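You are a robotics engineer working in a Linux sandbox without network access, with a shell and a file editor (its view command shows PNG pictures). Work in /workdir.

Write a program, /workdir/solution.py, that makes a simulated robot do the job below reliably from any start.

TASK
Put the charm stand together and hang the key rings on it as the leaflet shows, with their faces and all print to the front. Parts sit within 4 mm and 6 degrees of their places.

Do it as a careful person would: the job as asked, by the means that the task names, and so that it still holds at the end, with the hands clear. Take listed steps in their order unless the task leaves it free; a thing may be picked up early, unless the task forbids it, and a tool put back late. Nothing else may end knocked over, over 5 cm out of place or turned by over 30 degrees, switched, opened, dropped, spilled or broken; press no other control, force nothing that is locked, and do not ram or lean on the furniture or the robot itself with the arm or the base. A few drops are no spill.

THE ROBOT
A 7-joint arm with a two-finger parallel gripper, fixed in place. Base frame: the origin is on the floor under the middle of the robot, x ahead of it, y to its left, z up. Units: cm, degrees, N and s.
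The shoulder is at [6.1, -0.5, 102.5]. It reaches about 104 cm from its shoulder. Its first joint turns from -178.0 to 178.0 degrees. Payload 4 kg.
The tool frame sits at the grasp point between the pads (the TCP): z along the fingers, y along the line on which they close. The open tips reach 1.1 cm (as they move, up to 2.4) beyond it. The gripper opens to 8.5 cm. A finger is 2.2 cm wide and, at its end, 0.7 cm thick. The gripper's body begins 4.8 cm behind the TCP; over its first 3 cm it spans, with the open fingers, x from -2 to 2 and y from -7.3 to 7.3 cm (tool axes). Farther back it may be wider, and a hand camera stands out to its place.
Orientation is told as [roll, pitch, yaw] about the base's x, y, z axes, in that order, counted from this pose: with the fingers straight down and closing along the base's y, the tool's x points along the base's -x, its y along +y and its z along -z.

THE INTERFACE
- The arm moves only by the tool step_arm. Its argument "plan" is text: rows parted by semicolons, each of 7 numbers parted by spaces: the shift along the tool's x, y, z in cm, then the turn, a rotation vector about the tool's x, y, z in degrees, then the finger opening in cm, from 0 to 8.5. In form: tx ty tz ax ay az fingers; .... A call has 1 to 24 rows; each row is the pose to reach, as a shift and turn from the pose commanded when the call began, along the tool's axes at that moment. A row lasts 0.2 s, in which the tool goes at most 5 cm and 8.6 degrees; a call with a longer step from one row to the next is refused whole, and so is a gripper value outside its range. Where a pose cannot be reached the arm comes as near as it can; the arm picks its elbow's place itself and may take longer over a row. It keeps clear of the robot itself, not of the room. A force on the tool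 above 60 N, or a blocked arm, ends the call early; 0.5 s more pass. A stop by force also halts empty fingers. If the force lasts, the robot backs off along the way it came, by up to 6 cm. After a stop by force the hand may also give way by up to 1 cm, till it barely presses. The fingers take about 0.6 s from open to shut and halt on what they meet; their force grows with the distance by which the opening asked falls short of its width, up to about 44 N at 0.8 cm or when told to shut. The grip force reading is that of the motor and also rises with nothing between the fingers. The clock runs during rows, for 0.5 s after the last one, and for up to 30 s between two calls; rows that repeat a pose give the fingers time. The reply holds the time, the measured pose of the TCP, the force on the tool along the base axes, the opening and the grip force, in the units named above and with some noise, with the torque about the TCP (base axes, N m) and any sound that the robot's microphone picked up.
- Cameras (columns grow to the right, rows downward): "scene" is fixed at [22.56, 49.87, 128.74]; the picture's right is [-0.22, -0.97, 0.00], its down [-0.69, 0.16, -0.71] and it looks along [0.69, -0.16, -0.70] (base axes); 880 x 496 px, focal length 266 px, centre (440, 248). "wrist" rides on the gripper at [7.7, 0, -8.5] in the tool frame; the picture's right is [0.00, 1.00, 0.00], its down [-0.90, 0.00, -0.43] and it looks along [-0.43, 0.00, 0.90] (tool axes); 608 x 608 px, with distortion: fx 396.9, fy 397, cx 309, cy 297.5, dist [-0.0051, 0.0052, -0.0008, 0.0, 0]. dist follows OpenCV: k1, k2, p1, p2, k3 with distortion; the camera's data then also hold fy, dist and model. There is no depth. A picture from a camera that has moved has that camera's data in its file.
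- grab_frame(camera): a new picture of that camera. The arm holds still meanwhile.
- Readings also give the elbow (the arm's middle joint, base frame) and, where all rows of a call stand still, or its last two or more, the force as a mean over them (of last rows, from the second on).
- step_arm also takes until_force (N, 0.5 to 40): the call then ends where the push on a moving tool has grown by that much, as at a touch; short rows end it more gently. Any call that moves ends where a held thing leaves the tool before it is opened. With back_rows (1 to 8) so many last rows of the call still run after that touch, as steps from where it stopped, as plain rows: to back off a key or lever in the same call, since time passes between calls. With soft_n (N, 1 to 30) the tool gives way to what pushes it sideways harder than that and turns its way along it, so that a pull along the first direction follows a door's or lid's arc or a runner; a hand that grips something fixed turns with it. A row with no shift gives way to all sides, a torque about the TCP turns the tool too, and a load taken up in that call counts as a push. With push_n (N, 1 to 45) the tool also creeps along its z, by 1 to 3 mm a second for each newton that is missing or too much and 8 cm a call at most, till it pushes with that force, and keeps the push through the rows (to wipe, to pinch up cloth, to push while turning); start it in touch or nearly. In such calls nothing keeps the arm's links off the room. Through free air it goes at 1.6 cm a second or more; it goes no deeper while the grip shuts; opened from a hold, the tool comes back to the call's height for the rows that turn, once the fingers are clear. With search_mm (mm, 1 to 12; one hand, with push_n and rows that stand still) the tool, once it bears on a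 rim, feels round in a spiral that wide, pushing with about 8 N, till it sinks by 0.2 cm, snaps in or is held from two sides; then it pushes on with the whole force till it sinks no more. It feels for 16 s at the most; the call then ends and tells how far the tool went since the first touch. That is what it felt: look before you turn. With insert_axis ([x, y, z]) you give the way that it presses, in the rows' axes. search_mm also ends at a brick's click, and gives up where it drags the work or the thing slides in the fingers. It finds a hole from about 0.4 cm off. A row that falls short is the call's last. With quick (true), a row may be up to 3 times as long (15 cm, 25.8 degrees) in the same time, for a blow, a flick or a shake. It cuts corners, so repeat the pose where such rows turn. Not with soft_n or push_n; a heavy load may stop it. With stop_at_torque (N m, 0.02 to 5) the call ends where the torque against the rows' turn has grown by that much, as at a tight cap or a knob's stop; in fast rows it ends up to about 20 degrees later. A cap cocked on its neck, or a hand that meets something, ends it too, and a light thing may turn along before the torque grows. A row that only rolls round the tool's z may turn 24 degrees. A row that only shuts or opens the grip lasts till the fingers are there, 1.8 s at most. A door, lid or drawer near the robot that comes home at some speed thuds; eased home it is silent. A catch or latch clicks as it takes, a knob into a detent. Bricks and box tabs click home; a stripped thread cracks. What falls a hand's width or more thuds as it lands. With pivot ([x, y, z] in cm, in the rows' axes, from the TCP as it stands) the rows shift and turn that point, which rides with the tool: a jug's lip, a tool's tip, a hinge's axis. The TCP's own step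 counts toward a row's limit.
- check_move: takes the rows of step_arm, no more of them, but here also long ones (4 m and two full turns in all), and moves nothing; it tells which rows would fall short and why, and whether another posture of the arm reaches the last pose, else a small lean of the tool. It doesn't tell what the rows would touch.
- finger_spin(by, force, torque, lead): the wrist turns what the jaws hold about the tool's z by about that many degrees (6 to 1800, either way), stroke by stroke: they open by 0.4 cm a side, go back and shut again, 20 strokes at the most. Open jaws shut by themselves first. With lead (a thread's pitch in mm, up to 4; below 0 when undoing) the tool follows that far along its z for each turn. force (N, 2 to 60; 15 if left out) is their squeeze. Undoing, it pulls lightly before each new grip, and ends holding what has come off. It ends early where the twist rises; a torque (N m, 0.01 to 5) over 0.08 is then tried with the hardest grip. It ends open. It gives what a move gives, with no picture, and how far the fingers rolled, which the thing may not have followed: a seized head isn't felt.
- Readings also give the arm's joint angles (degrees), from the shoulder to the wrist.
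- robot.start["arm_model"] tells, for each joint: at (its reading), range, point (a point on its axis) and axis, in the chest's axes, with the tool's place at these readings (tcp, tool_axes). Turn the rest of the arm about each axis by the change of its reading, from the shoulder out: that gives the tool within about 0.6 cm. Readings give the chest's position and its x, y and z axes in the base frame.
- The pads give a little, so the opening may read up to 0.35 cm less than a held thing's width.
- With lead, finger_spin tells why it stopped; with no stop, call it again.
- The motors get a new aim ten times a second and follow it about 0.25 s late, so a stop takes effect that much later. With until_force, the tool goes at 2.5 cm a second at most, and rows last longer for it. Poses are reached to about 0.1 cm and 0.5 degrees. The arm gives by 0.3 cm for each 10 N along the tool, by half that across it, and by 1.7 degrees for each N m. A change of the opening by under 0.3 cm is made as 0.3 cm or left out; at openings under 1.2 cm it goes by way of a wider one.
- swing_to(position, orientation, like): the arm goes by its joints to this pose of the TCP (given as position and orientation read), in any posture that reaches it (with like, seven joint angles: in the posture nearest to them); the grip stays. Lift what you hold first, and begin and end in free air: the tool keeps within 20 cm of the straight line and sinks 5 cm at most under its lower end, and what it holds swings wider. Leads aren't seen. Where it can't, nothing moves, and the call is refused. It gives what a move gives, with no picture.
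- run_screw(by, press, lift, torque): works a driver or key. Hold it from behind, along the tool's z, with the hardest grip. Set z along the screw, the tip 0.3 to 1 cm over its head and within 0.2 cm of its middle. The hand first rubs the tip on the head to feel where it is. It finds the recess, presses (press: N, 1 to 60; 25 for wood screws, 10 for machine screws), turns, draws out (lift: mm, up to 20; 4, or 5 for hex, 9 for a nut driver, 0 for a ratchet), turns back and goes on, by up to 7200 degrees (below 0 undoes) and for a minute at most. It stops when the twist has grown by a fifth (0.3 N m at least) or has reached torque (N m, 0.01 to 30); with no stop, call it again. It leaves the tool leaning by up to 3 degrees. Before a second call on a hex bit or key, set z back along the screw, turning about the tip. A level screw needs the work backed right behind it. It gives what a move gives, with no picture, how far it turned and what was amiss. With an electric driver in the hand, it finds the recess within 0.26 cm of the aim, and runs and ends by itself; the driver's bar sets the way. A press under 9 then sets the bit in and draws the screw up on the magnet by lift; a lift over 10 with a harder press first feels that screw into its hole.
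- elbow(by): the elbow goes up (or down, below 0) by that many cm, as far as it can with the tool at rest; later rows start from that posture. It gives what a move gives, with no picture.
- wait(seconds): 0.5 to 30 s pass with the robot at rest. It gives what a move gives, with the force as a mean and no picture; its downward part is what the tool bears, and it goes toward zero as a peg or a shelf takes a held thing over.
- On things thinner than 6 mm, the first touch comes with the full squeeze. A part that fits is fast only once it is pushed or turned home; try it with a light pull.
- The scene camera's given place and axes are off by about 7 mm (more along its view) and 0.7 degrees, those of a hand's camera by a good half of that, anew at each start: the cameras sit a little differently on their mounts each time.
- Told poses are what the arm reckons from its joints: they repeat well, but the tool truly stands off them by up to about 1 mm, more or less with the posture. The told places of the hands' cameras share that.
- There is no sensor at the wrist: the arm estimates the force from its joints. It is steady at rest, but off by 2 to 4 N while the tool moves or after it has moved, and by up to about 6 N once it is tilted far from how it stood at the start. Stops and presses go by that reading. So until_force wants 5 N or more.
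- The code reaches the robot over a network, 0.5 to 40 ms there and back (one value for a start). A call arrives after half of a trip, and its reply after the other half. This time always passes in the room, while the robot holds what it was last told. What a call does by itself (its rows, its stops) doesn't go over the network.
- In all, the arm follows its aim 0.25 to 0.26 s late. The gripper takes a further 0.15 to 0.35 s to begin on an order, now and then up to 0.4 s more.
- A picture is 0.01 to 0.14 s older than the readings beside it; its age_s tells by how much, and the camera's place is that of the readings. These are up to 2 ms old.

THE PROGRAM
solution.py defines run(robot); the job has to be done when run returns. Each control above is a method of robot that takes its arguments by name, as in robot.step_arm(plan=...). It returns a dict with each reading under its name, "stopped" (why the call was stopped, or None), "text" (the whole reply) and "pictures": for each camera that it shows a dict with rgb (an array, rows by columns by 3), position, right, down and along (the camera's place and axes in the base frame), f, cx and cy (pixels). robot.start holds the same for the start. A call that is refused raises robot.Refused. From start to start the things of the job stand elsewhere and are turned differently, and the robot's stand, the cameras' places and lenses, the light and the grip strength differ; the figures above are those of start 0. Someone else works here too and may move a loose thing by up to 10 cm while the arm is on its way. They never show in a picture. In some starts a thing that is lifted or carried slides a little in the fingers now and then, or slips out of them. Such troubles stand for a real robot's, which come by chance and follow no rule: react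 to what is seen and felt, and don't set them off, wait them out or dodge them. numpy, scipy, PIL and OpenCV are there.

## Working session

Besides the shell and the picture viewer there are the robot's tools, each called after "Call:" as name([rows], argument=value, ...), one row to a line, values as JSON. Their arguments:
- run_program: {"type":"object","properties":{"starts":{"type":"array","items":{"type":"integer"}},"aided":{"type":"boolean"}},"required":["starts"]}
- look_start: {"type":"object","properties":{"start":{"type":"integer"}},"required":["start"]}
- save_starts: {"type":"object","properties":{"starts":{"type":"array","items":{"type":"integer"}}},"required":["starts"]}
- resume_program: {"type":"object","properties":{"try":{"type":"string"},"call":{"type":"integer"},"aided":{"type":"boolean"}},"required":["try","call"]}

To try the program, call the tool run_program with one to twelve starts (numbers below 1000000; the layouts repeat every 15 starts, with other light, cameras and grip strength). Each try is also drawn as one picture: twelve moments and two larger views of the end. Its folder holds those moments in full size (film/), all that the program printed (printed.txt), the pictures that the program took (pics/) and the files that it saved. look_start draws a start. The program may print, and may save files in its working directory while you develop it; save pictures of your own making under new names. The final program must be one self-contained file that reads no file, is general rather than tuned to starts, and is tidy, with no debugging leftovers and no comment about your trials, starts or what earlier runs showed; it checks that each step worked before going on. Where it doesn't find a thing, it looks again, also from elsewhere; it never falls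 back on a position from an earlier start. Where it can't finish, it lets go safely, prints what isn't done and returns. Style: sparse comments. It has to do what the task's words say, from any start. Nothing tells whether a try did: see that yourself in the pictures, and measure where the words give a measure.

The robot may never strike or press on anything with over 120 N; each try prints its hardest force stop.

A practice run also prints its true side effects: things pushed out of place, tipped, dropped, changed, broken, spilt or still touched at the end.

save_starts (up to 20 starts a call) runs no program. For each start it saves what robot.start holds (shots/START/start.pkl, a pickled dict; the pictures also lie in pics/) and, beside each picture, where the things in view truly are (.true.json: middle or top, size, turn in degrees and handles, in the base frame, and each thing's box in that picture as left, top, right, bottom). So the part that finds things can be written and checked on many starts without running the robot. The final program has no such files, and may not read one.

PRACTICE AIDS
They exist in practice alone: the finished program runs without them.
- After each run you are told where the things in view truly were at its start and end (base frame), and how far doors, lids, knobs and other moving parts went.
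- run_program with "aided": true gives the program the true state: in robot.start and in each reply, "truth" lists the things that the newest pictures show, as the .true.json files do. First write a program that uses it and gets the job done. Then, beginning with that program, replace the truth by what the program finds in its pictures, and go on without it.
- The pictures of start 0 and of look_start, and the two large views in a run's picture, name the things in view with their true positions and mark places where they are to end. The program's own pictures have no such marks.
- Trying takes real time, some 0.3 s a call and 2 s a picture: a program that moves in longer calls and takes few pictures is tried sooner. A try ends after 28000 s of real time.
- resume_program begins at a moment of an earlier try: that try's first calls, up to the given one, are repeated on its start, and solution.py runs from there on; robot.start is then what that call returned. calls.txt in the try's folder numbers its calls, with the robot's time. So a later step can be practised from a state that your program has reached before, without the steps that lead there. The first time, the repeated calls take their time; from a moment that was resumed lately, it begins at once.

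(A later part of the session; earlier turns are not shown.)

```bash
cd /workdir; cat dev/src/e_world.py dev/src/e2_ways.py dev/src/e3_drag.py
```

```text
# ---------------------------------------------------------------- the table and what is on it

class Thing:
    """A shape whose frame is kept relative to what carries it."""

    def __init__(self, name, shape, local=None, parent=None, colour=None):
        self.name, self.shape, self.local, self.parent, self.colour = name, shape, local, parent, colour

    @property
    def hung(self):
        return self.shape in (CAT, BEAR) and self.root.shape is BASE

    @property
    def T(self):
        return self.local if self.parent is None else self.parent.T @ self.local

    @property
    def root(self):
        return self if self.parent is None else self.parent.root

    @property
    def known(self):
        return self.root.T is not None

    @property
    def seat(self):
        """Its frame within its root's."""
        return np.eye(4) if self.parent is None else self.parent.seat @ self.local

    def put(self, T, parent=None):
        self.parent, self.local = parent, T if parent is None else inv(parent.T) @ T


class World:
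    def __init__(self):
        self.things = []

    def add(self, *args, **options):
        self.things.append(Thing(*args, **options))
        return self.things[-1]

    def family(self, root):
        return [t for t in self.things if t.root is root]

    def whole(self, root):
        """The shape of a thing with all that it carries and that can't swing."""
        return group([(t.shape, t.seat) for t in self.family(root) if not t.hung])

    def solids(self, without=()):
        return [(t.T, t.shape.boxes) for t in self.things if t not in without and t.known]


def distances(solids, P, r):
    """How far spheres are from the solids and the table, up to 4 cm."""
    least = np.minimum(P[..., 2] - r - TABLE, 4.0)
    for T, boxes in solids:
        lo, hi = (boxes[:, 0] - boxes[:, 1]).min(0), (boxes[:, 0] + boxes[:, 1]).max(0)
        near = norm(P - carry(T, (lo + hi) / 2)) - r - norm(hi - lo) / 2 < least
        if near.any():
            least[near] = np.minimum(least[near], box_distance(P[near], T, boxes) - (r + 0 * least)[near])
    return least


def clearance(solids, balls, poses):
    """For each pose, the least distance of the spheres, given in the tool's frame."""
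    return distances(solids, np.array([carry(T, balls[:, :3]) for T in poses]), balls[:, 3]).min(1)


def path_poses(waypoints, step=1.0):
    poses = [waypoints[0]]
    for A, B in zip(waypoints, waypoints[1:]):
        d = gap(A, B)
        count = int(np.ceil((norm(d[:3]) + 0.25 * norm(d[3:])) / step + 1e-6))
        poses += [A @ nudge(d * (i + 1) / count) for i in range(count)]
    return poses


def raised(T, z):
    """T lifted to that height, and drawn in if the arm's reach asks for it."""
    T = shift(z=max(0, z - T[2, 3])) @ T
    for _ in range(30):
        wrist = T[:3, 3] - WRIST_BACK * T[:3, 2] - SHOULDER
        if norm(wrist) < REACH[1]:
            break
        T = frame(-heading(bearing(wrist + SHOULDER))) @ T
    return T


def span(poses):
    """The way gone at each pose, a degree counting as a quarter of a centimetre."""
    steps = [gap(A, B) for A, B in zip(poses, poses[1:])]
    return np.cumsum([0] + [norm(d[:3]) + 0.25 * norm(d[3:]) for d in steps])


def route(solids, balls, start, goal, margin=2.5):
    """Waypoints from start to goal that keep clear and within reach."""
    options = [[goal]]
    for out, back in itertools.product((0, 7), repeat=2):
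        first, last = start @ shift(z=-out), goal @ shift(z=-back)
        for z in np.arange(min(first[2, 3], last[2, 3]), 124, 4):
            A, B = raised(first, z), raised(last, z)
            middle = between(A, B, 0.5)
            outward = heading(bearing(middle[:3, 3]))
            options += [[first, A, frame(outward * d) @ middle, B, last, goal] for d in (0, -7, 7, -14)]
    ends = 0.8 * clearance(solids, balls, [start, goal]) - 0.05
    reach = min(0, reach_margin(start), reach_margin(goal)) - 0.3
    best = -np.inf, None
    for waypoints in sorted(options, key=lambda option: span([start, *option])[-1]):
        if min(map(reach_margin, path_poses([start, *waypoints], 6))) < reach:
            continue
        poses = path_poses([start, *waypoints], 2)
        gone = span(poses)
        need = np.minimum(margin, np.minimum(ends[0] + 0.15 * gone, ends[1] + 0.15 * (gone[-1] - gone)))
        spare = (clearance(solids, balls, poses) - need).min()
        if spare >= 0:
            return waypoints
        best = max(best, (spare, waypoints), key=lambda b: b[0])
    if best[0] < -1.2:
        raise Trouble('there is no clear way for the arm')
    return best[1]


# ---------------------------------------------------------------- ways to take and set a part

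STANDOFF = 7.0
LOOSE = 1.5
FORK = 1.3
RING_PUSH = aim((0, -0.09, RING_Z + 0.7), 90, 60) @ shift(x=-1.05, z=-tip_reach(FORK))


def pinch(point, azimuth, tilt, width, inset):
    """Tool frame whose pads, at that opening, meet `point` at `inset` behind their tips."""
    return aim(point, azimuth, tilt) @ shift(z=inset - tip_reach(width))


def low_pinch(floor, azimuth, tilt, width, inset):
    """A pinch on the z axis whose lowest corner is at `floor`."""
    height = floor + inset * np.cos(np.radians(tilt)) + 0.95 * np.sin(np.radians(tilt))
    return pinch(Z * height, azimuth, tilt, width, inset)


class Way:
    """A grasp, in the part's frame, and the part's frames within the base's on its way in.

    The hand comes from `standoff` and closes at `take`, which differs from the grasp where the reach is short.
    Where the part catches, it is rocked by the `sways`."""

    def __init__(self, grasp, width, play, path, cost, sways=(), standoff=None, askew=0):
        self.grasp, self.width, self.opening, self.path, self.cost = grasp, width, width + play, path, cost
        self.sways, self.release = sways, width + (0.9 if len(sways) else 0.35)
        self.take = grasp @ frame(R=turn(X * askew))
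        self.standoff = self.take @ shift(z=-STANDOFF) if standoff is None else standoff

    def taking(self, start):
        standoff, take = start @ self.standoff, start @ self.take
        return [standoff, between(standoff, take, 0.5), take, shift(z=3.5) @ take]

    def setting(self, base):
        placed = [base @ T @ self.grasp for T in self.path]
        return placed + [placed[-1] @ shift(z=-STANDOFF)]

    def merit(self, shape, start, base, solids):
        """Above 0 if the hand can do it; grows with the room and the reach that are left."""
        taking, setting = self.taking(start), self.setting(base)
        reach = min(map(reach_margin, taking + setting))
        own = (box_distance(carry(self.grasp, BODY_BALLS[:, :3]), np.eye(4), shape.boxes) - BODY_BALLS[:, 3]).min()
        if reach < 0 or own < 0.3:
            return min(reach, own - 0.3) - 0.3
        wide = hand_balls(self.opening)
        margin = min(1.5, reach, clearance(solids, wide[PAD_BALLS:], taking).min(),
                     clearance(solids, wide[:PAD_BALLS], taking).min() * 8 + 1,
                     clearance(solids, hand_balls(self.width + 0.4)[PAD_BALLS:], setting).min())
        return margin if margin < 0 else margin / (1 + self.cost)


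def figure_eight(along, across, rounds):
    """Rockings of growing width."""
    phase = np.linspace(0, 2 * np.pi, 23)[:, None]
    return [width * (np.sin(phase) * along + np.sin(2 * phase) * across) for width in 0.17 * np.arange(1, rounds + 1)]


PANEL_SWAYS = figure_eight((1, 0, 0, 0, 0, 0), (0, 0.3, 0, 0, 0, 0), 2)
BOARD_SWAYS = figure_eight((1, 0, 0, 0, 0, 0), (0, 0, 0, 0, 0, 4), 6)
SMALL_SWAYS = figure_eight((0, 1, 0, 0, 0, 0), (0.7, 0, 0, 0, 0, 0), 3)


def from_above(grasp, seat, depth):
    hover = shift(z=depth + LOOSE) @ seat
    return [hover @ frame(-4 * grasp[:3, 2]), hover, shift(z=depth + 0.3) @ seat, seat]


def heel_first(grasp, seat):
    """The tab's far corner dips into the slot and slides to its end; then the panel comes upright."""
    steps = [(-0.4, TAB + 0.3, 6), (-0.4, TAB - 0.45, 6), (0.12, TAB - 0.45, 6), (0.06, TAB - 0.55, 0)]
    tipped = [seat @ frame((0, 3.5 + y, z), turn(X * -tip)) @ shift(y=-3.5) for y, z, tip in steps]
    return from_above(grasp, seat, TAB)[:2] + tipped + [seat]


def onto_peg(seat, lean):
    """The ring passes the peg's head on its axis, and then sinks onto it; it leans about where it will bear."""
    steps = [(-5.5, 0.2, HANG + 1.0), (-2.4, 0.2, HANG), (-0.45, 0.15, HANG), (-0.45, 0.05, 0.05)]
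    bearing_z = RING_Z + RING_R
    return [seat @ frame((x, y, bearing_z + z), turn(X * lean)) @ shift(z=-bearing_z) for y, x, z in steps]


def edge_on(tilt):
    """A cost for grasps in which the camera sees little of a flat part's faces."""
    return max(0, 1 - abs(tilt - 37) / 19)


def ways(shape, seat):
    if shape is PANEL:
        for (tilt, height), askew in itertools.product(((50, 7.5), (60, 8.5), (40, 10.5)), (0, -2, 2, -4, 4, -6, 6, -8, 8)):
            grasp = pinch((0, -3.0, height), 90, tilt, 2 * HALF, 1.3)
            yield Way(grasp, 2 * HALF, 2.0, heel_first(grasp, seat), abs(tilt - 50) / 40 + askew ** 2, PANEL_SWAYS, None, askew)
    elif shape is RAIL or shape is HEADER:
        for azimuth, tilt in itertools.product((0, 180), (10, 18, 26, 34, 42, 50)):
            grasp = low_pinch(1.35 if shape is RAIL else HEADER_TOP - 3.0, azimuth, tilt, 2 * HALF, 1.0)
            yield Way(grasp, 2 * HALF, 1.2, from_above(grasp, seat, LAP), abs(tilt - 28) / 40, BOARD_SWAYS)
    elif shape is TAG:
        for tilt in (56, 50, 22, 40):
            grasp = low_pinch(2.1, 90, tilt, 5.0, 1.0)
            yield Way(grasp, 5.0, 1.4, from_above(grasp, seat, TAG_DEPTH), edge_on(tilt), SMALL_SWAYS)
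    elif shape is DISH:
        for tilt, azimuth, spin in itertools.product((25, 35, 45, 55, 65), range(-75, 91, 15), range(30, 121, 15)):
            grasp = low_pinch(RECESS_DEPTH + 0.3, azimuth, tilt, 2 * DISH_R, 0.7)
            path = from_above(grasp, seat @ frame(R=turn(Z * (spin - azimuth))), RECESS_DEPTH)
            yield Way(grasp, 2 * DISH_R, 1.6, path, abs(tilt - 33) / 40 + abs(spin - 80) / 100 + abs(azimuth - 10) / 300, SMALL_SWAYS)
    else:
        for tilt, hanging in itertools.product((56, 50, 45, 28, 24, 20, 17, 14, 11, 8), (42, 36, 30)):
            width, floor = (3.77, 1.3) if shape is CAT else (4.03, 1.4)
            grasp, lean = shift(y=-0.25) @ low_pinch(floor, 90, tilt, width, 0.6), max(0, hanging - tilt)
            yield Way(grasp, width, 1.0, onto_peg(seat, lean), lean / 30 + edge_on(tilt), (), shift(z=6) @ grasp)


# ---------------------------------------------------------------- sliding the base round
# One finger goes into a slot, the other outside the base's end.

WALL, WALL_OPENING, WALL_DEPTH = 1.82, 2.5, 0.55
WALL_GRASPS = [pinch((end * (13.5 - WALL / 2), 2.5, BASE_TOP), azimuth, 10, WALL, WALL_DEPTH)
               for end in (-1, 1) for azimuth in (90, -90)]


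class Slides:
    """The cheapest ways to slide the base to each place (yaw, x, y) of a grid round where it is."""

    def __init__(self, base, solids):
        self.solids, self.maps, self.middle = solids, {}, base[:2, 3]
        span = np.arange(-15.0, 15.1)
        self.places = np.stack(np.meshgrid(yaw_of(base) + np.arange(0, 360, 5), base[0, 3] + span, base[1, 3] + span,
                                           indexing='ij'), -1)
        feet = [carry(T, boxes[:, 0] + boxes[:, 1] * (x, y, -1)) for T, boxes in [*solids, (base, BASE.boxes)]
                for x in (-1, 1) for y in (-1, 1)]
        self.fence = ConvexHull(np.concatenate(feet)[:, :2]).equations
        self.room = self.base_room(self.places)
        self.start = (0, len(span) // 2, len(span) // 2)
        self.least = min(0.7, self.room[self.start] - 0.05)
        toll = np.array([self.toll(self.places, grasp, self.room) for grasp in WALL_GRASPS])
        node = np.arange(toll.size).reshape(toll.shape)
        links = [(node, np.roll(node, 1, 1), 1.3)] + [(node, np.roll(node, k, 0), 0) for k in (1, 2)]
        links += [(node[:, :, 1:], node[:, :, :-1], 1), (node[..., 1:], node[..., :-1], 1),
                  (node[:, :, 1:, 1:], node[:, :, :-1, :-1], 1.4), (node[:, :, 1:, :-1], node[:, :, :-1, 1:], 1.4)]
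        edges = []
        for a, b, length in links:
            both = toll.flat[a.ravel()] + toll.flat[b.ravel()]
            cost = both * length / 2 if length else both + 30
            edges.append(np.c_[a.ravel(), b.ravel(), cost][np.isfinite(cost)])
        a, b, cost = np.concatenate(edges).T
        graph = sparse.csr_matrix((cost, (a.astype(int), b.astype(int))), (toll.size, toll.size))
        cost, self.before, _ = dijkstra(graph, False, node[(slice(None), *self.start)], True, min_only=True)
        self.costs = cost.reshape(toll.shape)

    @staticmethod
    def spot(places, p):
        """Where a point of the base comes to, as x + iy."""
        return places[..., 1] + 1j * places[..., 2] + np.exp(1j * np.radians(places[..., 0])) * (p[0] + 1j * p[1])

    def distance(self, places, p):
        level = round(p[2])
        if level not in self.maps:
            grid = self.middle + np.moveaxis(np.mgrid[-45:45:0.4, -45:45:0.4], 0, -1)
            P = np.dstack([grid, np.full(grid.shape[:2], TABLE + level)])
            self.maps[level] = np.min([box_distance(P, T, boxes) for T, boxes in self.solids], 0)
            if level <= 1:
                inside = -(grid @ self.fence[:, :2].T + self.fence[:, 2]).max(2)
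                self.maps[level] = np.minimum(self.maps[level], inside + 4)
        at = (self.spot(places, p) - self.middle @ (1, 1j) + 45.2 + 45.2j) / 0.4
        return self.maps[level][at.real.astype(int).clip(0, 224), at.imag.astype(int).clip(0, 224)]

    def base_room(self, places):
        rim = [(x, y, 1) for x in np.linspace(-13.5, 13.5, 19) for y in (-8.5, 8.5)]
        rim += [(x, y, 1) for x in (-13.5, 13.5) for y in np.linspace(-7, 7, 10)]
        return np.min([self.distance(places, p) for p in rim], 0)

    def toll(self, places, grasp, room):
        """The cost of a centimetre there with that grasp; infinite where it can't be."""
        balls = [(0, y, z, r) for z, side, r in ((0.5, 1.8, 1.2), (-3, 3.5, 1.8), (-6.5, 5, 2.1)) for y in (-side, side)]
        balls += [(0, 0, -z, 4) for z in (10, 14, 18, 22)] + [(8.2, 0, -9.6, 2), (-4.9, 0, -10, 2), (5.7, 0, -15, 5)]
        hand = np.min([self.distance(places, carry(grasp, b[:3])) - b[3] for b in balls], 0)
        wrist = self.spot(places, carry(grasp, -WRIST_BACK * Z)) - SHOULDER[:2] @ (1, 1j)
        facing = self.spot(places * (1, 0, 0), grasp[:3, 0])
        free = (room > self.least) & (hand > 0.6) & (np.abs(wrist) < REACH[1] - 1)
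        free &= np.abs(np.angle(facing / wrist, deg=True)) < 140
        return np.where(free, 1 + (2 / np.maximum(np.minimum(room, hand), 0.4)) ** 2, np.inf)

    def goals(self, count):
        """Grid indices of places with the front half to the robot, from where the top can be reached."""
        radial = self.spot(self.places, (0, 0)) - SHOULDER[:2] @ (1, 1j)
        skew = wrap(self.places[..., 0] + 90 - np.angle(radial, deg=True))
        top = self.spot(self.places, (-22, 6.6)) - SHOULDER[:2] @ (1, 1j)
        cost = 0.15 * self.costs.min(0) + ((skew - 38) / 6) ** 2 + np.maximum(np.abs(top) - 62, 0) ** 2
        cost += 8 * np.maximum(2.5 - self.room, 0) + np.maximum(58 - np.abs(radial), 0) ** 2
        for _ in range(count):
            best = np.unravel_index(cost.argmin(), cost.shape)
            if np.isfinite(cost[best]):
                yield best
                d = self.places - self.places[best]
                cost[np.hypot(norm(d[..., 1:]), wrap(d[..., 0]) / 3) < 3.5] = np.inf

    def frame(self, index):
        yaw, x, y = self.places[index]
        return flat(x, y, yaw)

    def legs(self, goal):
        """For each grasp on the way to the goal: that grasp and the base's frames."""
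        nodes = [np.ravel_multi_index((self.costs[(slice(None), *goal)].argmin(), *goal), self.costs.shape)]
        while self.before[nodes[0]] >= 0:
            nodes.insert(0, self.before[nodes[0]])
        legs = []
        for mode, cells in itertools.groupby(zip(*np.unravel_index(nodes, self.costs.shape)), lambda cell: cell[0]):
            path = np.array([self.places[cell[1:]] for cell in cells])
            path[:, 0] = np.unwrap(path[:, 0], period=360)
            for _ in range(3):
                path[1:-1] = (path[:-2] + 2 * path[1:-1] + path[2:]) / 4
            if len(path) > 1:
                legs.append((WALL_GRASPS[mode], [flat(x, y, yaw) for yaw, x, y in path]))
        return legs
```

```bash
cd /workdir; cat dev/src/f_job.py
```

```text
# ---------------------------------------------------------------- the job

LOOKOUTS = [(55, 42, 124, 35), (30, 36, 122, 25), (30, 60, 126, 42), (8, 62, 126, 42), (0, 45, 122, 32)]
NUDGES = steps_grid(x=np.arange(-1.5, 1.6, 0.25), y=np.arange(-1.5, 1.6, 0.25), c=np.arange(-4, 4.1))
SLIPS = steps_grid(x=(-0.1, 0, 0.1), z=np.arange(-4, 0.6, 0.1), b=np.arange(-10, 10.1))
CHARM_COLOURS = ('orange', 'yellow', 'green', 'blue')


def lookout(azimuth, radius, height, tilt):
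    return aim_eye(SHOULDER * (1, 1, 0) + heading(azimuth) * radius + Z * height, azimuth, tilt)


class Job:
    def __init__(self, robot):
        self.arm, self.world = Arm(robot), World()
        add = self.world.add
        self.base = add('base', BASE)
        self.panel_block, self.board_block = add('panel holder', PANEL_BLOCK), add('rail holder', BOARD_BLOCK)
        self.tag_block, self.rack = add('tag holder', TAG_BLOCK), add('key ring holder', RACK)
        self.panels = [add('side panel', PANEL, T, self.panel_block) for T in PANEL_SEATS]
        self.boards = [add(name, shape, T, self.board_block) for name, shape, T in
                       zip(('rail', 'rail', 'header'), (RAIL, RAIL, HEADER), BOARD_SEATS)]
        self.tag = add('price tag', TAG, TAG_SEAT, self.tag_block)
        self.dishes = [add(colour + ' dish', DISH, colour=colour) for colour in ('pink', 'green')]
        self.charms = [add('key ring', CAT, shift(x, y, 0.4), self.rack) for x, y in RACK_SLOTS]
        self.leaflet = add('leaflet', LEAFLET)
        self.pots = [add('pot', POT, colour=colour) for colour in ('red', 'teal')]
        self.load = None

    # ---- seeing

    def find(self, root, plan):
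        shape, rest, yaws, where = self.world.whole(root), flat(0, 0, 0), range(0, 360, 3), 1.0
        if root is self.leaflet:
            rest, yaws, where = LEAFLET_REST, range(-120, 0, 2), norm(plan.grid - SHOULDER[:2]) > 72
        elif root.colour:
            tint = plan.mean(TABLE + root.shape.P[0, 2], lambda v, uv: v.sample(uv, tinted(v, root.colour, 0.3)))
            P = np.dstack([plan.grid, np.full(tint.shape, TABLE + 2)])
            others = self.world.solids([root])
            yaws, where = [0], (cv2.blur(tint, (11, 11)) > 0.4) & (distances(others, P, 0) > 1)
        guesses = plan.guesses(shape, rest, yaws, 6, where)
        if root in (self.rack, self.tag_block):
            guesses = [T for T in both_ways(guesses) if T[:3, 1] @ (T[:3, 3] - SHOULDER) > 0]
        if root is self.leaflet:
            guesses = [T @ shift(x) for T in guesses for x in (-3, 0, 3)]
        return best_fit(plan.views, shape, guesses, 0.5)

    def sort_charms(self, views):
        """Two key rings of each colour, told by the order of their hues."""
        hues = []
        for charm in self.charms:
            P = carry(charm.T, list(itertools.product((-1.4, -1.1, -0.8, 0.8, 1.1, 1.4), (-0.2, 0, 0.2), (2, 2.4, 2.8))))
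            colours = np.concatenate([v.sample(uv)[v.open_at(uv)] for v, uv in [(v, v.project(P)) for v in views]])
            hue, strength, _ = cv2.cvtColor(colours[None] / 255, cv2.COLOR_RGB2HSV)[0].T
            hues.append(np.median((hue[strength >= np.median(strength)] + 30) % 360))
        for rank, i in enumerate(np.argsort(hues)):
            self.charms[i].colour = CHARM_COLOURS[rank // 2]
            self.charms[i].name = self.charms[i].colour + ' key ring'
            self.charms[i].shape = BEAR if self.charms[i].colour in ('yellow', 'blue') else CAT
        print('hues', np.round(hues), [c.colour for c in self.charms])

    def survey(self):
        arm = self.arm
        arm.move(raised(arm.T, 116))
        home = lookout(bearing(arm.T[:3, 3]), 45, 128, 30)
        arm.swing(home, arm.chain.posture(home, 0))
        views = []
        for spot in LOOKOUTS:
            arm.move(lookout(*spot), rest=4)
            views.append(arm.picture())
        arm.mount, arm.lens = calibrate(views)
        plan = Plan(views)
        for thing in self.world.things:
            if thing.parent is None:
                thing.local = self.find(thing, plan)
                print(thing.name, None if thing.local is None else (thing.T[:3, 3].round(2), round(yaw_of(thing.T), 1)))
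        self.sort_charms(views)
        arm.picture()

    def look(self, root, view=None):
        """Updates where a thing stands, with all that it carries."""
        view = view or self.arm.picture()
        others = self.world.solids([t for t in self.world.family(root) if not t.hung])
        T, fit = hunt([view], self.world.whole(root), root.T, (0.7, 0.7, 0.1, 0.1, 0.1, 2), NUDGES, others, enough=0.58)
        print('look', root.name, gap(root.T, T).round(2), round(fit.share, 2), fit.seen)
        if fit.share < 0.5:
            raise Trouble('lost ' + root.name)
        root.local = T
        return view

    def look_at_load(self, view):
        """Finds how the load sits in the fingers: it can slide and turn between the pads, mostly downwards."""
        part = self.load
        pads = view.tool @ shift(z=tip_reach(view.width) - 1)
        across = np.cross(pads[:3, 1], Z) / norm(np.cross(pads[:3, 1], Z))
        axes = frame(pads[:3, 3], np.c_[across, pads[:3, 1], np.cross(across, pads[:3, 1])])
        if part in self.boards:
            T, fit = settle([view], part.shape, view.tool @ self.held, (0.08, 0.03, 0.15, 0.2, 0.4, 0.2), axes=axes)
        else:
            slips = SLIPS if part in self.panels else SLIPS[SLIPS[:, 2] > -1.7]
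            T, fit = hunt([view.unmasked()], part.shape, view.tool @ self.held, (0.08, 0.03, 0.4, 0.2, 1.5, 0.2), slips, (), axes)
        d = gap(axes, T @ inv(view.tool @ self.held) @ axes)
        print('load', d.round(2), round(fit.share, 2), fit.seen, round(self.arm.width, 2))
        if fit.share < 0.55 or abs(self.arm.width - self.wide) > 0.5:
            raise Trouble('dropped')
        part.local = inv(view.tool) @ T
        if norm(d[:3]) > 0.3 or abs(d[4]) > 2.5:
            print('SLID')
            self.held = part.local

    # ---- planning

    def steps(self):
        """The leaflet's steps: the parts that may be used, and the place."""
        steps = [(self.panels, place) for place in PANEL_PLACES]
        steps += [([self.boards[i]], place) for i, place in zip((1, 0, 2), BOARD_PLACES)]
        steps += [([dish], DISH_PLACES[dish.colour]) for dish in self.dishes] + [([self.tag], TAG_PLACE)]
        return steps + [([c for c in self.charms if c.colour == colour], place) for colour, place in CHARM_PLACES]

    def best_way(self, parts, place):
        best = -np.inf, None, None
        for part in parts:
            if part.parent is not self.base:
                solids = self.world.solids([part])
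                for way in sorted(ways(part.shape, place), key=lambda way: way.cost):
                    if best[0] < 1.5 / (1 + way.cost):
                        merit = way.merit(part.shape, part.T, self.base.T, solids)
                        best = max(best, (merit, part, way), key=lambda option: option[0])
        return best

    def prospects(self, base):
        """The merit of each step if the base stood there."""
        saved = [(t, t.parent, t.local) for t in self.world.things]
        self.base.local, merits = base, []
        for parts, place in self.steps():
            value, part, way = self.best_way(parts, place)
            part.parent, part.local = self.base, place
            merits.append(value)
        for thing, parent, local in saved:
            thing.parent, thing.local = parent, local
        return np.array(merits)

    # ---- moving

    def route(self, start, goal, load=None, grasp=None):
        balls = hand_balls(max(self.arm.width, self.arm.grip))
        if load is not None:
            P = carry(load.local if grasp is None else inv(grasp), load.shape.outline)
            balls = np.r_[balls, np.c_[P, 0 * P[:, 0]]]
        return route(self.world.solids([load]), balls, start, goal)

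    def travel(self, goal):
        if not self.arm.move(*self.route(self.arm.T, goal, self.load), rest=3):
            raise Trouble('the arm was stopped on its way')

    def ease(self, q, waypoints):
        """1 if the arm can follow the waypoints from that posture well off its limits and the things; less if not."""
        chain = self.arm.chain
        angles, joints = chain.follow(q, path_poses(waypoints, 3))
        limits = np.minimum(angles - chain.range[:, 0], chain.range[:, 1] - angles)[:, [0, 1, 2, 4, 5, 6]].min()
        forearm = np.array([joints[:, 3] * t + joints[:, 5] * (1 - t) for t in np.linspace(0, 1, 8)])
        room = distances(self.world.solids(), forearm, 5.5).min()
        return min(1, limits / 15, room / 3, (joints[:, 3, 2].min() - 95) / 12)

    def limber(self, waypoints):
        """Changes the arm's posture if the waypoints ahead ask for it."""
        arm = self.arm
        now = self.ease(arm.q, [arm.T, *self.route(arm.T, waypoints[0]), *waypoints])
        if now < 1:
            home = lookout(bearing(arm.T[:3, 3]), 45, 128, 30)
            path = [home, *self.route(home, waypoints[0]), *waypoints]
            postures = [arm.chain.posture(home, side) for side in (0, 0.6, -0.6, 1, -1, 1.3, -1.3)]
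            eases = [self.ease(q, path) for q in postures]
            print('ease', round(now, 2), np.round(eases, 2))
            if max(eases) > now + 0.1:
                self.travel(home)
                any(arm.swing(home, postures[i]) for i in np.argsort(eases)[::-1] if eases[i] > now)

    # ---- the base

    def turn_base(self):
        """Slides the base round till its front is towards the robot and all its places can be reached."""
        for _ in range(6):
            slides = Slides(self.base.T, self.world.solids([self.base]))
            goals = list(slides.goals(6))
            worth = [np.minimum(self.prospects(slides.frame(goal)), 0.6).sum() - 0.05 * i for i, goal in enumerate(goals)]
            goal = goals[np.argmax(worth)]
            legs = slides.legs(goal)
            print('slide', np.round(worth, 2), [len(p) for _, p in legs])
            if not legs or np.minimum(self.prospects(self.base.T), 0.6).sum() > max(worth) - 0.1:
                return
            self.slide(*legs[0])

    def slide(self, grasp, path):
        arm, base = self.arm, self.base
        outward = np.sign(grasp[0, 3])
        arm.grip = WALL_OPENING
        hover = shift(z=5) @ grasp
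        self.limber([path[0] @ hover] + [T @ grasp for T in path] + [path[-1] @ hover])
        self.travel(base.T @ hover)
        self.look(base)
        entry = shift(outward * ((WALL_OPENING - WALL) / 2 - 0.13)) @ grasp
        arm.move(base.T @ shift(z=WALL_DEPTH + 0.8) @ entry, step=2)
        self.look(base)
        arm.move(base.T @ shift(z=WALL_DEPTH + 0.5) @ entry)
        print('down', arm.move(base.T @ entry, step=0.4, until_force=10), gap(base.T @ entry, arm.T).round(2))
        arm.fingers(0)
        arm.picture()
        print('slid', arm.move(*[T @ grasp for T in path[1:]], step=1.0, angle=3))
        base.local = arm.T @ inv(grasp)
        arm.grip = WALL + 0.4
        arm.fingers(WALL + 0.4)
        arm.move(shift(z=5) @ arm.T, step=1.5)
        self.look(base)

    # ---- the parts

    def take(self, part, way):
        arm = self.arm
        arm.grip = way.opening
        planned = part.T
        self.travel(part.T @ way.standoff)
        self.look(part.root)
        if norm(gap(planned, part.T)[:3]) > 1:
            raise Trouble('the %s has moved' % part.name)
        standoff, _, take, _ = way.taking(part.T)
        reached = arm.move(standoff, take, step=1.5, until_force=12)
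        if reached:
            arm.fingers(0)
        if not reached or abs(arm.width - way.width) > 0.45:
            arm.fingers(way.opening)
            arm.move(standoff, step=1.5)
            raise Trouble('the %s was not gripped' % part.name)
        d = gap(np.eye(4), inv(arm.T) @ part.T @ way.take)
        print('held', d.round(2), arm.width)
        self.home = part.parent, part.local
        part.parent, part.local, self.load = arm, nudge(d * (1, 0, 1, 0, 1, 0)) @ inv(way.grasp), part
        self.held, self.wide, grasp = part.local, arm.width, part.local
        arm.move(shift(z=3.5) @ arm.T, step=1.0, until_force=25)
        self.look_at_load(arm.picture())
        if norm(gap(grasp, part.local)[:3]) > 1.5:
            print('! put back')
            arm.move(take @ inv(way.take) @ shift(z=-0.3) @ inv(part.local), step=0.5, until_force=7, free=False)
            arm.fingers(way.opening)
            part.parent, part.local, self.load = *self.home, None
            arm.move(arm.T @ shift(z=-STANDOFF), step=1.5)
            raise Trouble('the %s slid in the fingers' % part.name)

    def holding(self, T):
        """The tool's frame that brings the load to T in the base's frame."""
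        return self.base.T @ T @ inv(self.load.local)

    def sight(self):
        self.look_at_load(self.look(self.base))

    def lower(self, part, way):
        """Lowers the part into its seat; where it catches, it is rocked about under a light pressure."""
        arm, place = self.arm, way.path[-1]
        arm.move(self.holding(way.path[2]), step=0.7, until_force=8)
        for T in way.path[3:-1] + [shift(z=-0.4) @ place]:
            sways, last = way.sways, np.inf
            while not arm.move(self.holding(T), step=0.4, angle=2, until_force=7, free=False):
                height = gap(self.base.T @ T, part.T)[2]
                print('off', gap(self.base.T @ place, part.T).round(2))
                if gap(self.base.T @ place, part.T)[2] < 0.35:
                    return True
                sways, last = way.sways if height < last - 0.4 else sways[1:], height
                if not sways:
                    return False
                arm.rows([self.holding(shift(z=height - 0.15) @ T @ nudge(d)) for d in sways[0]], free=False)
        print('off free', gap(self.base.T @ place, part.T).round(2))
        return True

    def hang(self, part, way):
        return all(self.arm.move(self.holding(T), step=0.8, until_force=8) for T in way.path[2:])

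    def fit(self, part, way):
        arm = self.arm
        self.travel(self.holding(way.path[0]))
        self.sight()
        for _ in range(4):
            arm.move(self.holding(way.path[1]), step=1.0)
            self.sight()
            if (self.hang if part in self.charms else self.lower)(part, way):
                return
            print('! again')
        raise Trouble('the %s does not go in' % part.name)

    def release(self, part, way, place):
        arm = self.arm
        arm.fingers(way.release)
        part.parent, part.local, self.load = self.base, place, None
        arm.move(arm.T @ shift(z=-STANDOFF), step=1.5)
        view = self.look(self.base)
        T, fit = settle([view], part.shape, part.T, (0.3, 0.3, 0.1, 2, 2, 5), others=self.world.solids([part]))
        print('placed', gap(part.T, T).round(2), round(fit.share, 2), fit.seen)

    def straighten(self, charm):
        """Two finger tips astride the peg push the ring along it to its place, which also squares it."""
        arm = self.arm
        arm.grip = FORK
        self.travel(charm.T @ shift(y=-3.5) @ RING_PUSH)
        self.look(self.base)
        arm.move(charm.T @ shift(y=-1.3) @ RING_PUSH, step=1.0, until_force=8)
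        arm.move(charm.T @ RING_PUSH, step=0.2, until_force=8)
        arm.move(charm.T @ shift(y=-0.6) @ RING_PUSH, step=0.2, rest=0)
        arm.move(charm.T @ shift(y=-3.5) @ RING_PUSH, step=1.0)
        view = arm.picture()
        T, fit = settle([view], charm.shape, charm.T, (0.3, 0.3, 0.1, 2, 2, 5), others=self.world.solids([charm]))
        print('pushed', gap(charm.T, T).round(2), round(fit.share, 2), fit.seen)

    def do(self, parts, place):
        for _ in range(4):
            try:
                merit, part, way = self.best_way(parts, place)
                print('STEP', part.name, round(merit, 2), 'tilt', round(np.degrees(np.arccos(-way.grasp[2, 2]))))
                taking, setting = way.taking(part.T), way.setting(self.base.T)
                self.limber([*taking, *self.route(taking[-1], setting[0], part, way.grasp), *setting])
                self.take(part, way)
                self.fit(part, way)
                self.release(part, way, place)
                return
            except Trouble as trouble:
                print('TROUBLE', trouble)
                if self.load is not None and (str(trouble) == 'dropped' or self.arm.width < self.wide - 0.5):
                    lost, self.load = self.load, None
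                    print('! DROP', lost.name, lost.T[:3, 3].round(1))
                    lost.put(lost.T)
                    self.arm.fingers(8.5)
                    self.arm.move(raised(self.arm.T, self.arm.T[2, 3] + 10))
                    self.search(lost)
                    save(self, 'drop')
                    if lost not in self.dishes or lost.local is None:
                        lost.parent, lost.local, lost.gone = self.base, place, True
                        if lost in self.panels + self.boards:
                            raise
                        return
                elif self.load is not None:
                    raise
                elif str(trouble).startswith('lost'):
                    self.search(part.root)
        raise Trouble('gave up')

    def search(self, root):
        """Looks for a thing round where it last was."""
        p, root.local, views = root.T[:3, 3], None, []
        self.arm.grip = 8.5
        radius = norm(p[:2] - SHOULDER[:2])
        for side, back in ((0, 14), (-14, 22), (14, 22)):
            self.travel(raised(lookout(bearing(p) + side, min(radius - back, 62), 112, 38 + max(0, radius - 76)), 0))
            views.append(self.arm.picture())
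        if root in self.dishes or root.shape in (BASE, RACK, TAG_BLOCK, PANEL_BLOCK, BOARD_BLOCK):
            root.local = self.find(root, Plan(views, p, 32))
        print('! search', root.name, None if root.local is None else root.T[:3, 3].round(1))
```

```bash
cd /workdir; cat dev/build.py dev/devtail.py dev/x7.py dev/x8.py dev/x8b.py dev/x8s.py; cat dev/m1.py
```

```text
import sys,glob,base64
args=sys.argv[1:]
src=''.join(open(f).read() for f in sorted(glob.glob('/workdir/dev/src/*.py'),key=lambda f:f.split('/')[-1].replace('2_','z').replace('3_','zz')))
if args and args[0]!='final':
    if args[0]!='-': src+='\n'+open(args[0]).read()
    src+='\nSTATE=%r\n'%(base64.b64encode(open(args[1],'rb').read()) if len(args)>1 else None)
    src+=open('/workdir/dev/devtail.py').read()
open('/workdir/solution.py','w').write(src)
compile(src,'s','exec')

# DEV ONLY
import pickle as _pk, time as _tm
class _Log:
    def __init__(s, r):
        if 'arm_model' not in r.start: r.start.update(_pk.loads(_b64.b64decode(STATE))['start'])
        s._r=r; s.start=r.start; s.Refused=r.Refused; s.log=[('start',{},r.start)]
    def __getattr__(s, n):
        f=getattr(s._r,n)
        def g(**k):
            r=f(**k); s.log.append((n,k,r))
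            if n!='grab_frame' and n!='check_move':
                ex=[l for l in r['text'].split('\n') if not l.startswith(('mean f','joints allow','time','position','orientation','ft_','width','grasp_f','joint','elbow','chest'))]
                open('calls.log','a').write('  #%d %s%s t=%.0f p=%s w=%.2f F=%s q=%s %s'%(len(s.log)-1,n[:5],''.join(' %s=%s'%(a,b) for a,b in k.items() if a not in('plan','insert_axis','position','orientation','like','pivot')),r['time'],r['position'],r['width'],[round(x) for x in r['ft_force']],[int(a) for a in r['joint angles']] if n=='swing_to' or k.get('plan','').count(';')>9 else '',' | '.join(ex))+'\n')
            return r
        return g
_run=run
def run(robot):
    global LOG
    LOG=_Log(robot)
    try: _run(LOG)
    finally: _pk.dump(LOG.log,open('log.pkl','wb'))
def print(*a):
    t=' '.join(str(x) for x in a); open('calls.log','a').write(t+'\n')
np.set_printoptions(suppress=True,linewidth=200,legacy='1.25')
import base64 as _b64
def save(job,name):
    th=job.world.things; ix=lambda t: None if t is None else (th.index(t) if t in th else 'arm')
    a=job.arm
    st=dict(things=[(t.name,t.local,ix(t.parent),t.colour) for t in th],arm=(a.mount,a.lens,a.bias,a.cast,a.grip),load=ix(job.load),extra=getattr(job,'extra',None),start={k:v for k,v in LOG.start.items() if k in('arm_model',)})
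    _pk.dump(st,open(name+'.pkl','wb')); print('SAVED',name,'at call',len(LOG.log)-1)
def restore(job,st=None):
    st=st or _pk.loads(_b64.b64decode(STATE)); th=job.world.things; a=job.arm
    while len(th)<len(st['things']): job.world.add('pot',POT)
    ob=lambda i: None if i is None else (a if i=='arm' else th[i])
    for t,(n,l,p,c) in zip(th,st['things']): t.name,t.local,t.parent,t.colour=n,l,ob(p),c
    for c in job.charms: c.shape=BEAR if c.colour in('yellow','blue') else CAT
    a.mount,a.lens,a.bias,a.cast,a.grip=st['arm']; job.load=ob(st['load']); job.extra=st['extra']
def run(robot):
    j=Job(robot); j.survey(); j.turn_base()
    try:
        for k,(parts,place) in enumerate(j.steps()):
            save(j,f's{k}'); j.do(parts,place)
            if k in (11,15):
                robot.grab_frame(camera='scene'); print('ROW')
                for c in sorted([c for c in j.charms if c.hung and (c.shape is CAT)==(k==11)],key=lambda c:c.local[0,3]): j.straighten(c)
        save(j,'end')
        for x in (-6,6):
            j.arm.grip=8.5; j.travel(j.base.T@shift(z=0)@aim_eye(np.array([x,-24,30]),90,68)); j.arm.picture()
    except Trouble as e:
        print('TROUBLE end',e); save(j,'trouble')
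    robot.grab_frame(camera='scene')
def spots(j,p):
    out=[]
    for az,tilt,d in itertools.product(range(-45,46,15),(-5,10,25,40),(32,26)):
        T=aim((0,0,0),bearing(p)+az,tilt+25); eye=p-d*carry(T,LENS[:3,:3]@(0,-.2,.98))
        T=aim_eye(eye,bearing(p)+az,tilt+25)
        if reach_margin(T)>1 and clearance(j.world.solids(),hand_balls(8.5),[T])[0]>3:
            P=p+np.array([(x,y,1) for x in(-5,0,5) for y in(-5,0,5)])
            seen=1-np.any([blocked(eye,P,U,b) for U,b in j.world.solids()],0).mean()
            out.append([seen-abs(az)/500-tilt/300,(eye-p)/d,T])
    ch=[]
    for _ in range(3):
        ch.append(max(out,key=lambda o:o[0]+min([.5]+[norm(o[1]-c[1]) for c in ch])))
    return [c[2] for c in ch]
def run(robot):
    j=Job(robot); j.survey(); rng=np.random.default_rng(int(abs(robot.start['position'][0]*100)+abs(j.base.T[0,3]*10))); big=MODE(j)
    j.turn_base()
    for k,(parts,place) in enumerate(j.steps()):
        if k<5 and not big: j.do(parts,place); continue
        if k>=5 and big: break
        try:
            merit,part,way=j.best_way([p for p in parts if p.parent is not j.base and p.known],place)
            taking,setting=way.taking(part.T),way.setting(j.base.T)
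            j.limber([*taking,*j.route(taking[-1],setting[0],part,way.grasp),*setting])
            j.take(part,way)
            poses=path_poses([j.arm.T,*j.route(j.arm.T,j.holding(way.path[0]),part),j.holding(way.path[1])],2)
            n=max(2,int(len(poses)*rng.uniform(0,1))); poses=j.arm.trace(poses[1:n],4,7)[:18]
            plan='; '.join(' '.join('%.3f'%v for v in (*gap(j.arm.aimed@j.arm.bias,T),0 if i<len(poses)-3 else way.width+1.5)) for i,T in enumerate(poses+poses[-1:]*3))
            j.arm.note(robot.step_arm(plan=plan)); j.arm.grip=8.5
            p=carry(part.T,part.shape.outline.mean(0))*(1,1,0)+Z*(TABLE+1); print('DROP',part.name,part.T[:3,3].round(1))
            j.load=None; part.parent=part.local=None
            j.arm.move(j.arm.T@shift(z=-6),shift(z=8)@j.arm.T@shift(z=-6))
            for T in sorted(spots(j,p),key=lambda T:bearing(T[:3,3])): j.limber([T]); j.travel(T); j.arm.picture()
            j.extra=(j.world.things.index(part),p); save(j,f'd{k}')
        except Trouble as e:
            print('TROUBLE',e)
            if j.load: return
def spots(j,p):
    out=[]
    for az,tilt,d in itertools.product(range(-45,46,15),(-5,10,25,40),(32,26)):
        T=aim((0,0,0),bearing(p)+az,tilt+25); eye=p-d*carry(T,LENS[:3,:3]@(0,-.2,.98))
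        T=aim_eye(eye,bearing(p)+az,tilt+25)
        if reach_margin(T)>1 and clearance(j.world.solids(),hand_balls(8.5),[T])[0]>3:
            P=p+np.array([(x,y,1) for x in(-5,0,5) for y in(-5,0,5)])
            seen=1-np.any([blocked(eye,P,U,b) for U,b in j.world.solids()],0).mean()
            out.append([seen-abs(az)/500-tilt/300,(eye-p)/d,T])
    ch=[]
    for _ in range(3):
        ch.append(max(out,key=lambda o:o[0]+min([.5]+[norm(o[1]-c[1]) for c in ch])))
    return [c[2] for c in ch]
def run(robot):
    j=Job(robot); j.survey(); rng=np.random.default_rng(int(abs(robot.start['position'][0]*100)+abs(j.base.T[0,3]*10))); big=MODE(j)
    j.turn_base()
    for k,(parts,place) in enumerate(j.steps()):
        if k<5 and not big: j.do(parts,place); continue
        if k>=5 and big: break
        try:
            merit,part,way=j.best_way([p for p in parts if p.parent is not j.base and p.known],place)
            taking,setting=way.taking(part.T),way.setting(j.base.T)
            j.limber([*taking,*j.route(taking[-1],setting[0],part,way.grasp),*setting])
            j.take(part,way)
            poses=path_poses([j.arm.T,*j.route(j.arm.T,j.holding(way.path[0]),part),j.holding(way.path[1])],2)
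            n=max(2,int(len(poses)*rng.uniform(0,1))); poses=j.arm.trace(poses[1:n],4,7)[:18]
            plan='; '.join(' '.join('%.3f'%v for v in (*gap(j.arm.aimed@j.arm.bias,T),0 if i<len(poses)-3 else way.width+1.5)) for i,T in enumerate(poses+poses[-1:]*3))
            j.arm.note(robot.step_arm(plan=plan)); j.arm.grip=8.5
            p=carry(part.T,part.shape.outline.mean(0))*(1,1,0)+Z*(TABLE+1); print('DROP',part.name,part.T[:3,3].round(1))
            j.load=None; part.parent=part.local=None
            j.arm.move(j.arm.T@shift(z=-6),shift(z=8)@j.arm.T@shift(z=-6))
            for T in sorted(spots(j,p),key=lambda T:bearing(T[:3,3])): j.limber([T]); j.travel(T); j.arm.picture()
            j.extra=(j.world.things.index(part),p); save(j,f'd{k}')
        except Trouble as e:
            print('TROUBLE',e)
            if j.load: return
MODE=lambda j:True
def spots(j,p):
    out=[]
    for az,tilt,d in itertools.product(range(-45,46,15),(-5,10,25,40),(32,26)):
        T=aim((0,0,0),bearing(p)+az,tilt+25); eye=p-d*carry(T,LENS[:3,:3]@(0,-.2,.98))
        T=aim_eye(eye,bearing(p)+az,tilt+25)
        if reach_margin(T)>1 and clearance(j.world.solids(),hand_balls(8.5),[T])[0]>3:
            P=p+np.array([(x,y,1) for x in(-5,0,5) for y in(-5,0,5)])
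            seen=1-np.any([blocked(eye,P,U,b) for U,b in j.world.solids()],0).mean()
            out.append([seen-abs(az)/500-tilt/300,(eye-p)/d,T])
    ch=[]
    for _ in range(3):
        ch.append(max(out,key=lambda o:o[0]+min([.5]+[norm(o[1]-c[1]) for c in ch])))
    return [c[2] for c in ch]
def run(robot):
    j=Job(robot); j.survey(); rng=np.random.default_rng(int(abs(robot.start['position'][0]*100)+abs(j.base.T[0,3]*10))); big=MODE(j)
    j.turn_base()
    for k,(parts,place) in enumerate(j.steps()):
        if k<5 and not big: j.do(parts,place); continue
        if k>=5 and big: break
        try:
            merit,part,way=j.best_way([p for p in parts if p.parent is not j.base and p.known],place)
            taking,setting=way.taking(part.T),way.setting(j.base.T)
            j.limber([*taking,*j.route(taking[-1],setting[0],part,way.grasp),*setting])
            j.take(part,way)
            poses=path_poses([j.arm.T,*j.route(j.arm.T,j.holding(way.path[0]),part),j.holding(way.path[1])],2)
            n=max(2,int(len(poses)*rng.uniform(0,1))); poses=j.arm.trace(poses[1:n],4,7)[:18]
            plan='; '.join(' '.join('%.3f'%v for v in (*gap(j.arm.aimed@j.arm.bias,T),0 if i<len(poses)-3 else way.width+1.5)) for i,T in enumerate(poses+poses[-1:]*3))
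            j.arm.note(robot.step_arm(plan=plan)); j.arm.grip=8.5
            p=carry(part.T,part.shape.outline.mean(0))*(1,1,0)+Z*(TABLE+1); print('DROP',part.name,part.T[:3,3].round(1))
            j.load=None; part.parent=part.local=None
            j.arm.move(j.arm.T@shift(z=-6),shift(z=8)@j.arm.T@shift(z=-6))
            for T in sorted(spots(j,p),key=lambda T:bearing(T[:3,3])): j.limber([T]); j.travel(T); j.arm.picture()
            j.extra=(j.world.things.index(part),p); save(j,f'd{k}')
        except Trouble as e:
            print('TROUBLE',e)
            if j.load: return
MODE=lambda j:False
import sys,pickle,glob,json,time
sys.path.insert(0,'/workdir/dev')
for _f in sorted(glob.glob('/workdir/dev/src/*.py'),key=lambda f:f.split('/')[-1].replace('2_','z').replace('3_','zz')): exec(compile(open(_f).read(),_f,'exec'))
np.set_printoptions(suppress=True,linewidth=200)
from PIL import Image
def load(run,i,mount=None): return View(pickle.load(open(f'/workdir/runs/{run}/v{i}.pkl','rb'))['pictures']['wrist'],np.eye(4),8.5,mount)
def edge_offsets(items,shape,reach=2.5):
    rows={}
    for v,T,others in items:
        i,found,n,w,_=find_edges(v,shape,T,reach,others)
        if not len(i): continue
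        f=lambda d:((v.project(carry(T,shape.P[i]+d))-found)*n).sum(1)
        r=f(0); J=np.stack([(f(e*1e-3)-r)*1e3 for e in np.eye(3)],1)
        for k,e in enumerate(shape.edge[i]): rows.setdefault(e,[]).append((*J[k],r[k],w[k]))
    for e in sorted(rows):
        a=np.array(rows[e]); J,r,w0=a[:,:3],a[:,3],a[:,4]; d=np.zeros(3)
        if w0.sum()<3: continue
        for s in (2,1,.7,.5,.5):
            w=w0/(1+((r+J@d)/s)**2)**2; H=J.T@(J*w[:,None])+np.eye(3)*30; d=-np.linalg.solve(H,J.T@(w*r))
        P=shape.P[shape.edge==e]; sd=np.sqrt(np.diag(np.linalg.inv(H)))
        print(e,'mid',P.mean(0).round(2),'dir',shape.T[shape.edge==e][0].round(1),'->',(P.mean(0)+d).round(3),'sd',sd.round(2),int(w.sum()))
def draw(v,items,scale=2,crop=None,found=False):
    im=cv2.resize(v.rgb,None,fx=scale,fy=scale,interpolation=cv2.INTER_CUBIC)
    for shape,T,*o in items:
        i,fo,n,w,_=find_edges(v,shape,T,2.5,o[0] if o else ())
        uv=v.project(carry(T,shape.P[i]))
        for p,q,ww in zip(uv,fo,w):
            p=(p+.5)*scale-.5
            cv2.circle(im,(int(round(p[0])),int(round(p[1]))),1 if scale>1.4 else 0,(0,255,0) if ww>0 else (255,0,255),-1)
    if crop is not None:
        uv=np.concatenate([v.project(carry(T,s.P)) for s,T,*o in items]); lo=np.clip(uv.min(0)-crop,0,607)*scale; hi=np.clip(uv.max(0)+crop,0,608)*scale
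        im=im[int(lo[1]):int(hi[1]),int(lo[0]):int(hi[0])]
    return im
def tile(ims,out='/workdir/pics/a.png',cols=2):
    h=max(i.shape[0] for i in ims); w=max(i.shape[1] for i in ims)
    ims=[np.pad(i,((0,h-i.shape[0]),(0,w-i.shape[1]),(0,0))) for i in ims]
    while len(ims)%cols: ims.append(ims[0]*0)
    Image.fromarray(np.vstack([np.hstack(ims[i:i+cols]) for i in range(0,len(ims),cols)])).save(out)
def small(v,n,label=None):
    im=cv2.resize(getattr(v,'rgb',v),(n,n),interpolation=cv2.INTER_AREA)
    if label is not None: cv2.putText(im,str(label),(3,15),0,.5,(255,255,0))
    return im
def getlog(run): return pickle.load(open(glob.glob(f'/workdir/runs/{run}*/log.pkl')[0],'rb'))
def logviews(run,mount=None,lens=None):
    L=getlog(run); out={}; last=L[0][2]
    for i,(n,k,r) in enumerate(L):
        if n=='grab_frame' and k['camera']=='wrist':
            v=View(r['pictures']['wrist'],tool_frame(last),last['width'],mount); v.truth=r.get('truth'); out[i]=v
            if lens is not None: v.tool=v.cam@inv(lens); v.remount(mount)
        elif 'position' in r: last=r
    return out
class Dummy:
    def __init__(s,run): s.start=getlog(run)[0][2]
def getjob(run,name):
    j=Job(Dummy(run)); d={}; src=open('/workdir/dev/devtail.py').read(); exec(src[src.index('def restore'):],globals())
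    restore(j,pickle.load(open(glob.glob(f'/workdir/runs/{run}*/{name}.pkl')[0],'rb')))
    return j,logviews(run,j.arm.mount,j.arm.lens)
RUNS={0:'005_start0',1:'005_start1/.',14:'007_start14',**{i:f'006_start{i}' for i in range(2,14)}}
RUNS[1]='005_start1'
def truth(i):
    T={}
    for c in ['scene','wrist']:
        for t in json.load(open(f'/workdir/shots/{i}/pics/000_{c}.true.json'))['things']: T[(t['name'],tuple(t['centre']))]=t
    return list(T.values())
def ortho(v,T,U,W,ur,wr,s=40,O=(0,0,0)):
    u=np.arange(ur[0],ur[1],1/s); w=np.arange(wr[1],wr[0],-1/s)
    uv=v.project(carry(T,np.array(O)+u[None,:,None]*U+w[:,None,None]*W)).astype(np.float32)
    im=cv2.remap(v.rgb,uv[...,0],uv[...,1],cv2.INTER_CUBIC).copy()
    for a in np.arange(np.ceil(ur[0]),ur[1],1):
        for b in np.arange(np.ceil(wr[0]),wr[1],1):
            cv2.circle(im,(int(round((a-ur[0])*s)),int(round((wr[1]-b)*s))),1,(0,255,255),-1)
        cv2.putText(im,'%g'%a,(int((a-ur[0])*s)-5,im.shape[0]-3),0,.35,(0,255,0))
    for b in np.arange(np.ceil(wr[0]),wr[1],1): cv2.putText(im,'%g'%b,(0,int((wr[1]-b)*s)+4),0,.35,(0,255,0))
    return im
def layout(i):
    j=Job(Dummy(RUNS[i]))
    for t,l in zip(j.world.things,pickle.load(open(f'/workdir/dev/world{i}.pkl','rb'))): t.local=l
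    for c,k in zip(j.charms,'orange orange green green yellow blue yellow blue'.split()): c.colour=k
    return j
def closest(j,part,balls,poses):
    best=(9,)
    for t in j.world.things:
        if t is part or not t.known: continue
        for k,T in enumerate(poses):
            d=box_distance(carry(T,balls[:,:3]),t.T,t.shape.boxes)-balls[:,3]; i=d.argmin()
            if d[i]<best[0]: best=(d[i].round(2),t.name,k,balls[i].round(1).tolist())
    return best
def why(j,part,way):
    tk,st=way_poses(way,part.T,j.base.T)
    return 'reach %.1f %.1f'%(min(map(reach_margin,tk)),min(map(reach_margin,st))),closest(j,part,hand_balls(way.opening)[PAD_BALLS:],tk),closest(j,part,hand_balls(way.width+.4)[PAD_BALLS:],st),closest(j,part,hand_balls(way.opening)[:PAD_BALLS],tk)[:2],closest(j,part,hand_balls(way.width+.4)[:PAD_BALLS],st)[:2]
tilt_of=lambda T: round(np.degrees(np.arccos(-T[2,2])))
def track(run,lo=0,hi=9999):
    L=getlog(run); C=tool_frame(L[0][2])
    for i,(n,k,r) in enumerate(L[1:],1):
        if 'position' not in r: continue
        T=tool_frame(r)
        if n=='step_arm':
            rows=np.array([list(map(float,x.split())) for x in k['plan'].split(';')]); C=C@nudge(rows[-1][:6])
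            d=gap(C,T)
            if lo<=i<=hi: print(i,len(rows),(C[:3,:3]@d[:3]).round(2),(C[:3,:3]@d[3:]).round(2),np.round(r['joint angles']).astype(int),r['stopped'] or '')
        if n!='step_arm' or r['stopped'] or 'push_n' in k or 'reach' in r['text']: C=T

def draw2(v,items,s=1):
    im=cv2.resize(v.rgb,None,fx=s,fy=s,interpolation=cv2.INTER_AREA if s<1 else cv2.INTER_CUBIC)
    for shape,T,*o in items:
        i,fo,n,w,_=find_edges(v,shape,T,2.5,o[0] if o else ()); uv=v.project(carry(T,shape.P[i])); m=np.abs(((uv-fo)*n).sum(1))
        for p,ww,mm in zip(uv,w,m): cv2.circle(im,tuple(np.rint((p+.5)*s-.5).astype(int).tolist()),1 if s>.9 else 0,(0,255,0) if ww>0 and mm<1.5 else (255,0,0) if ww>0 else (255,0,255),-1)
    return im
```

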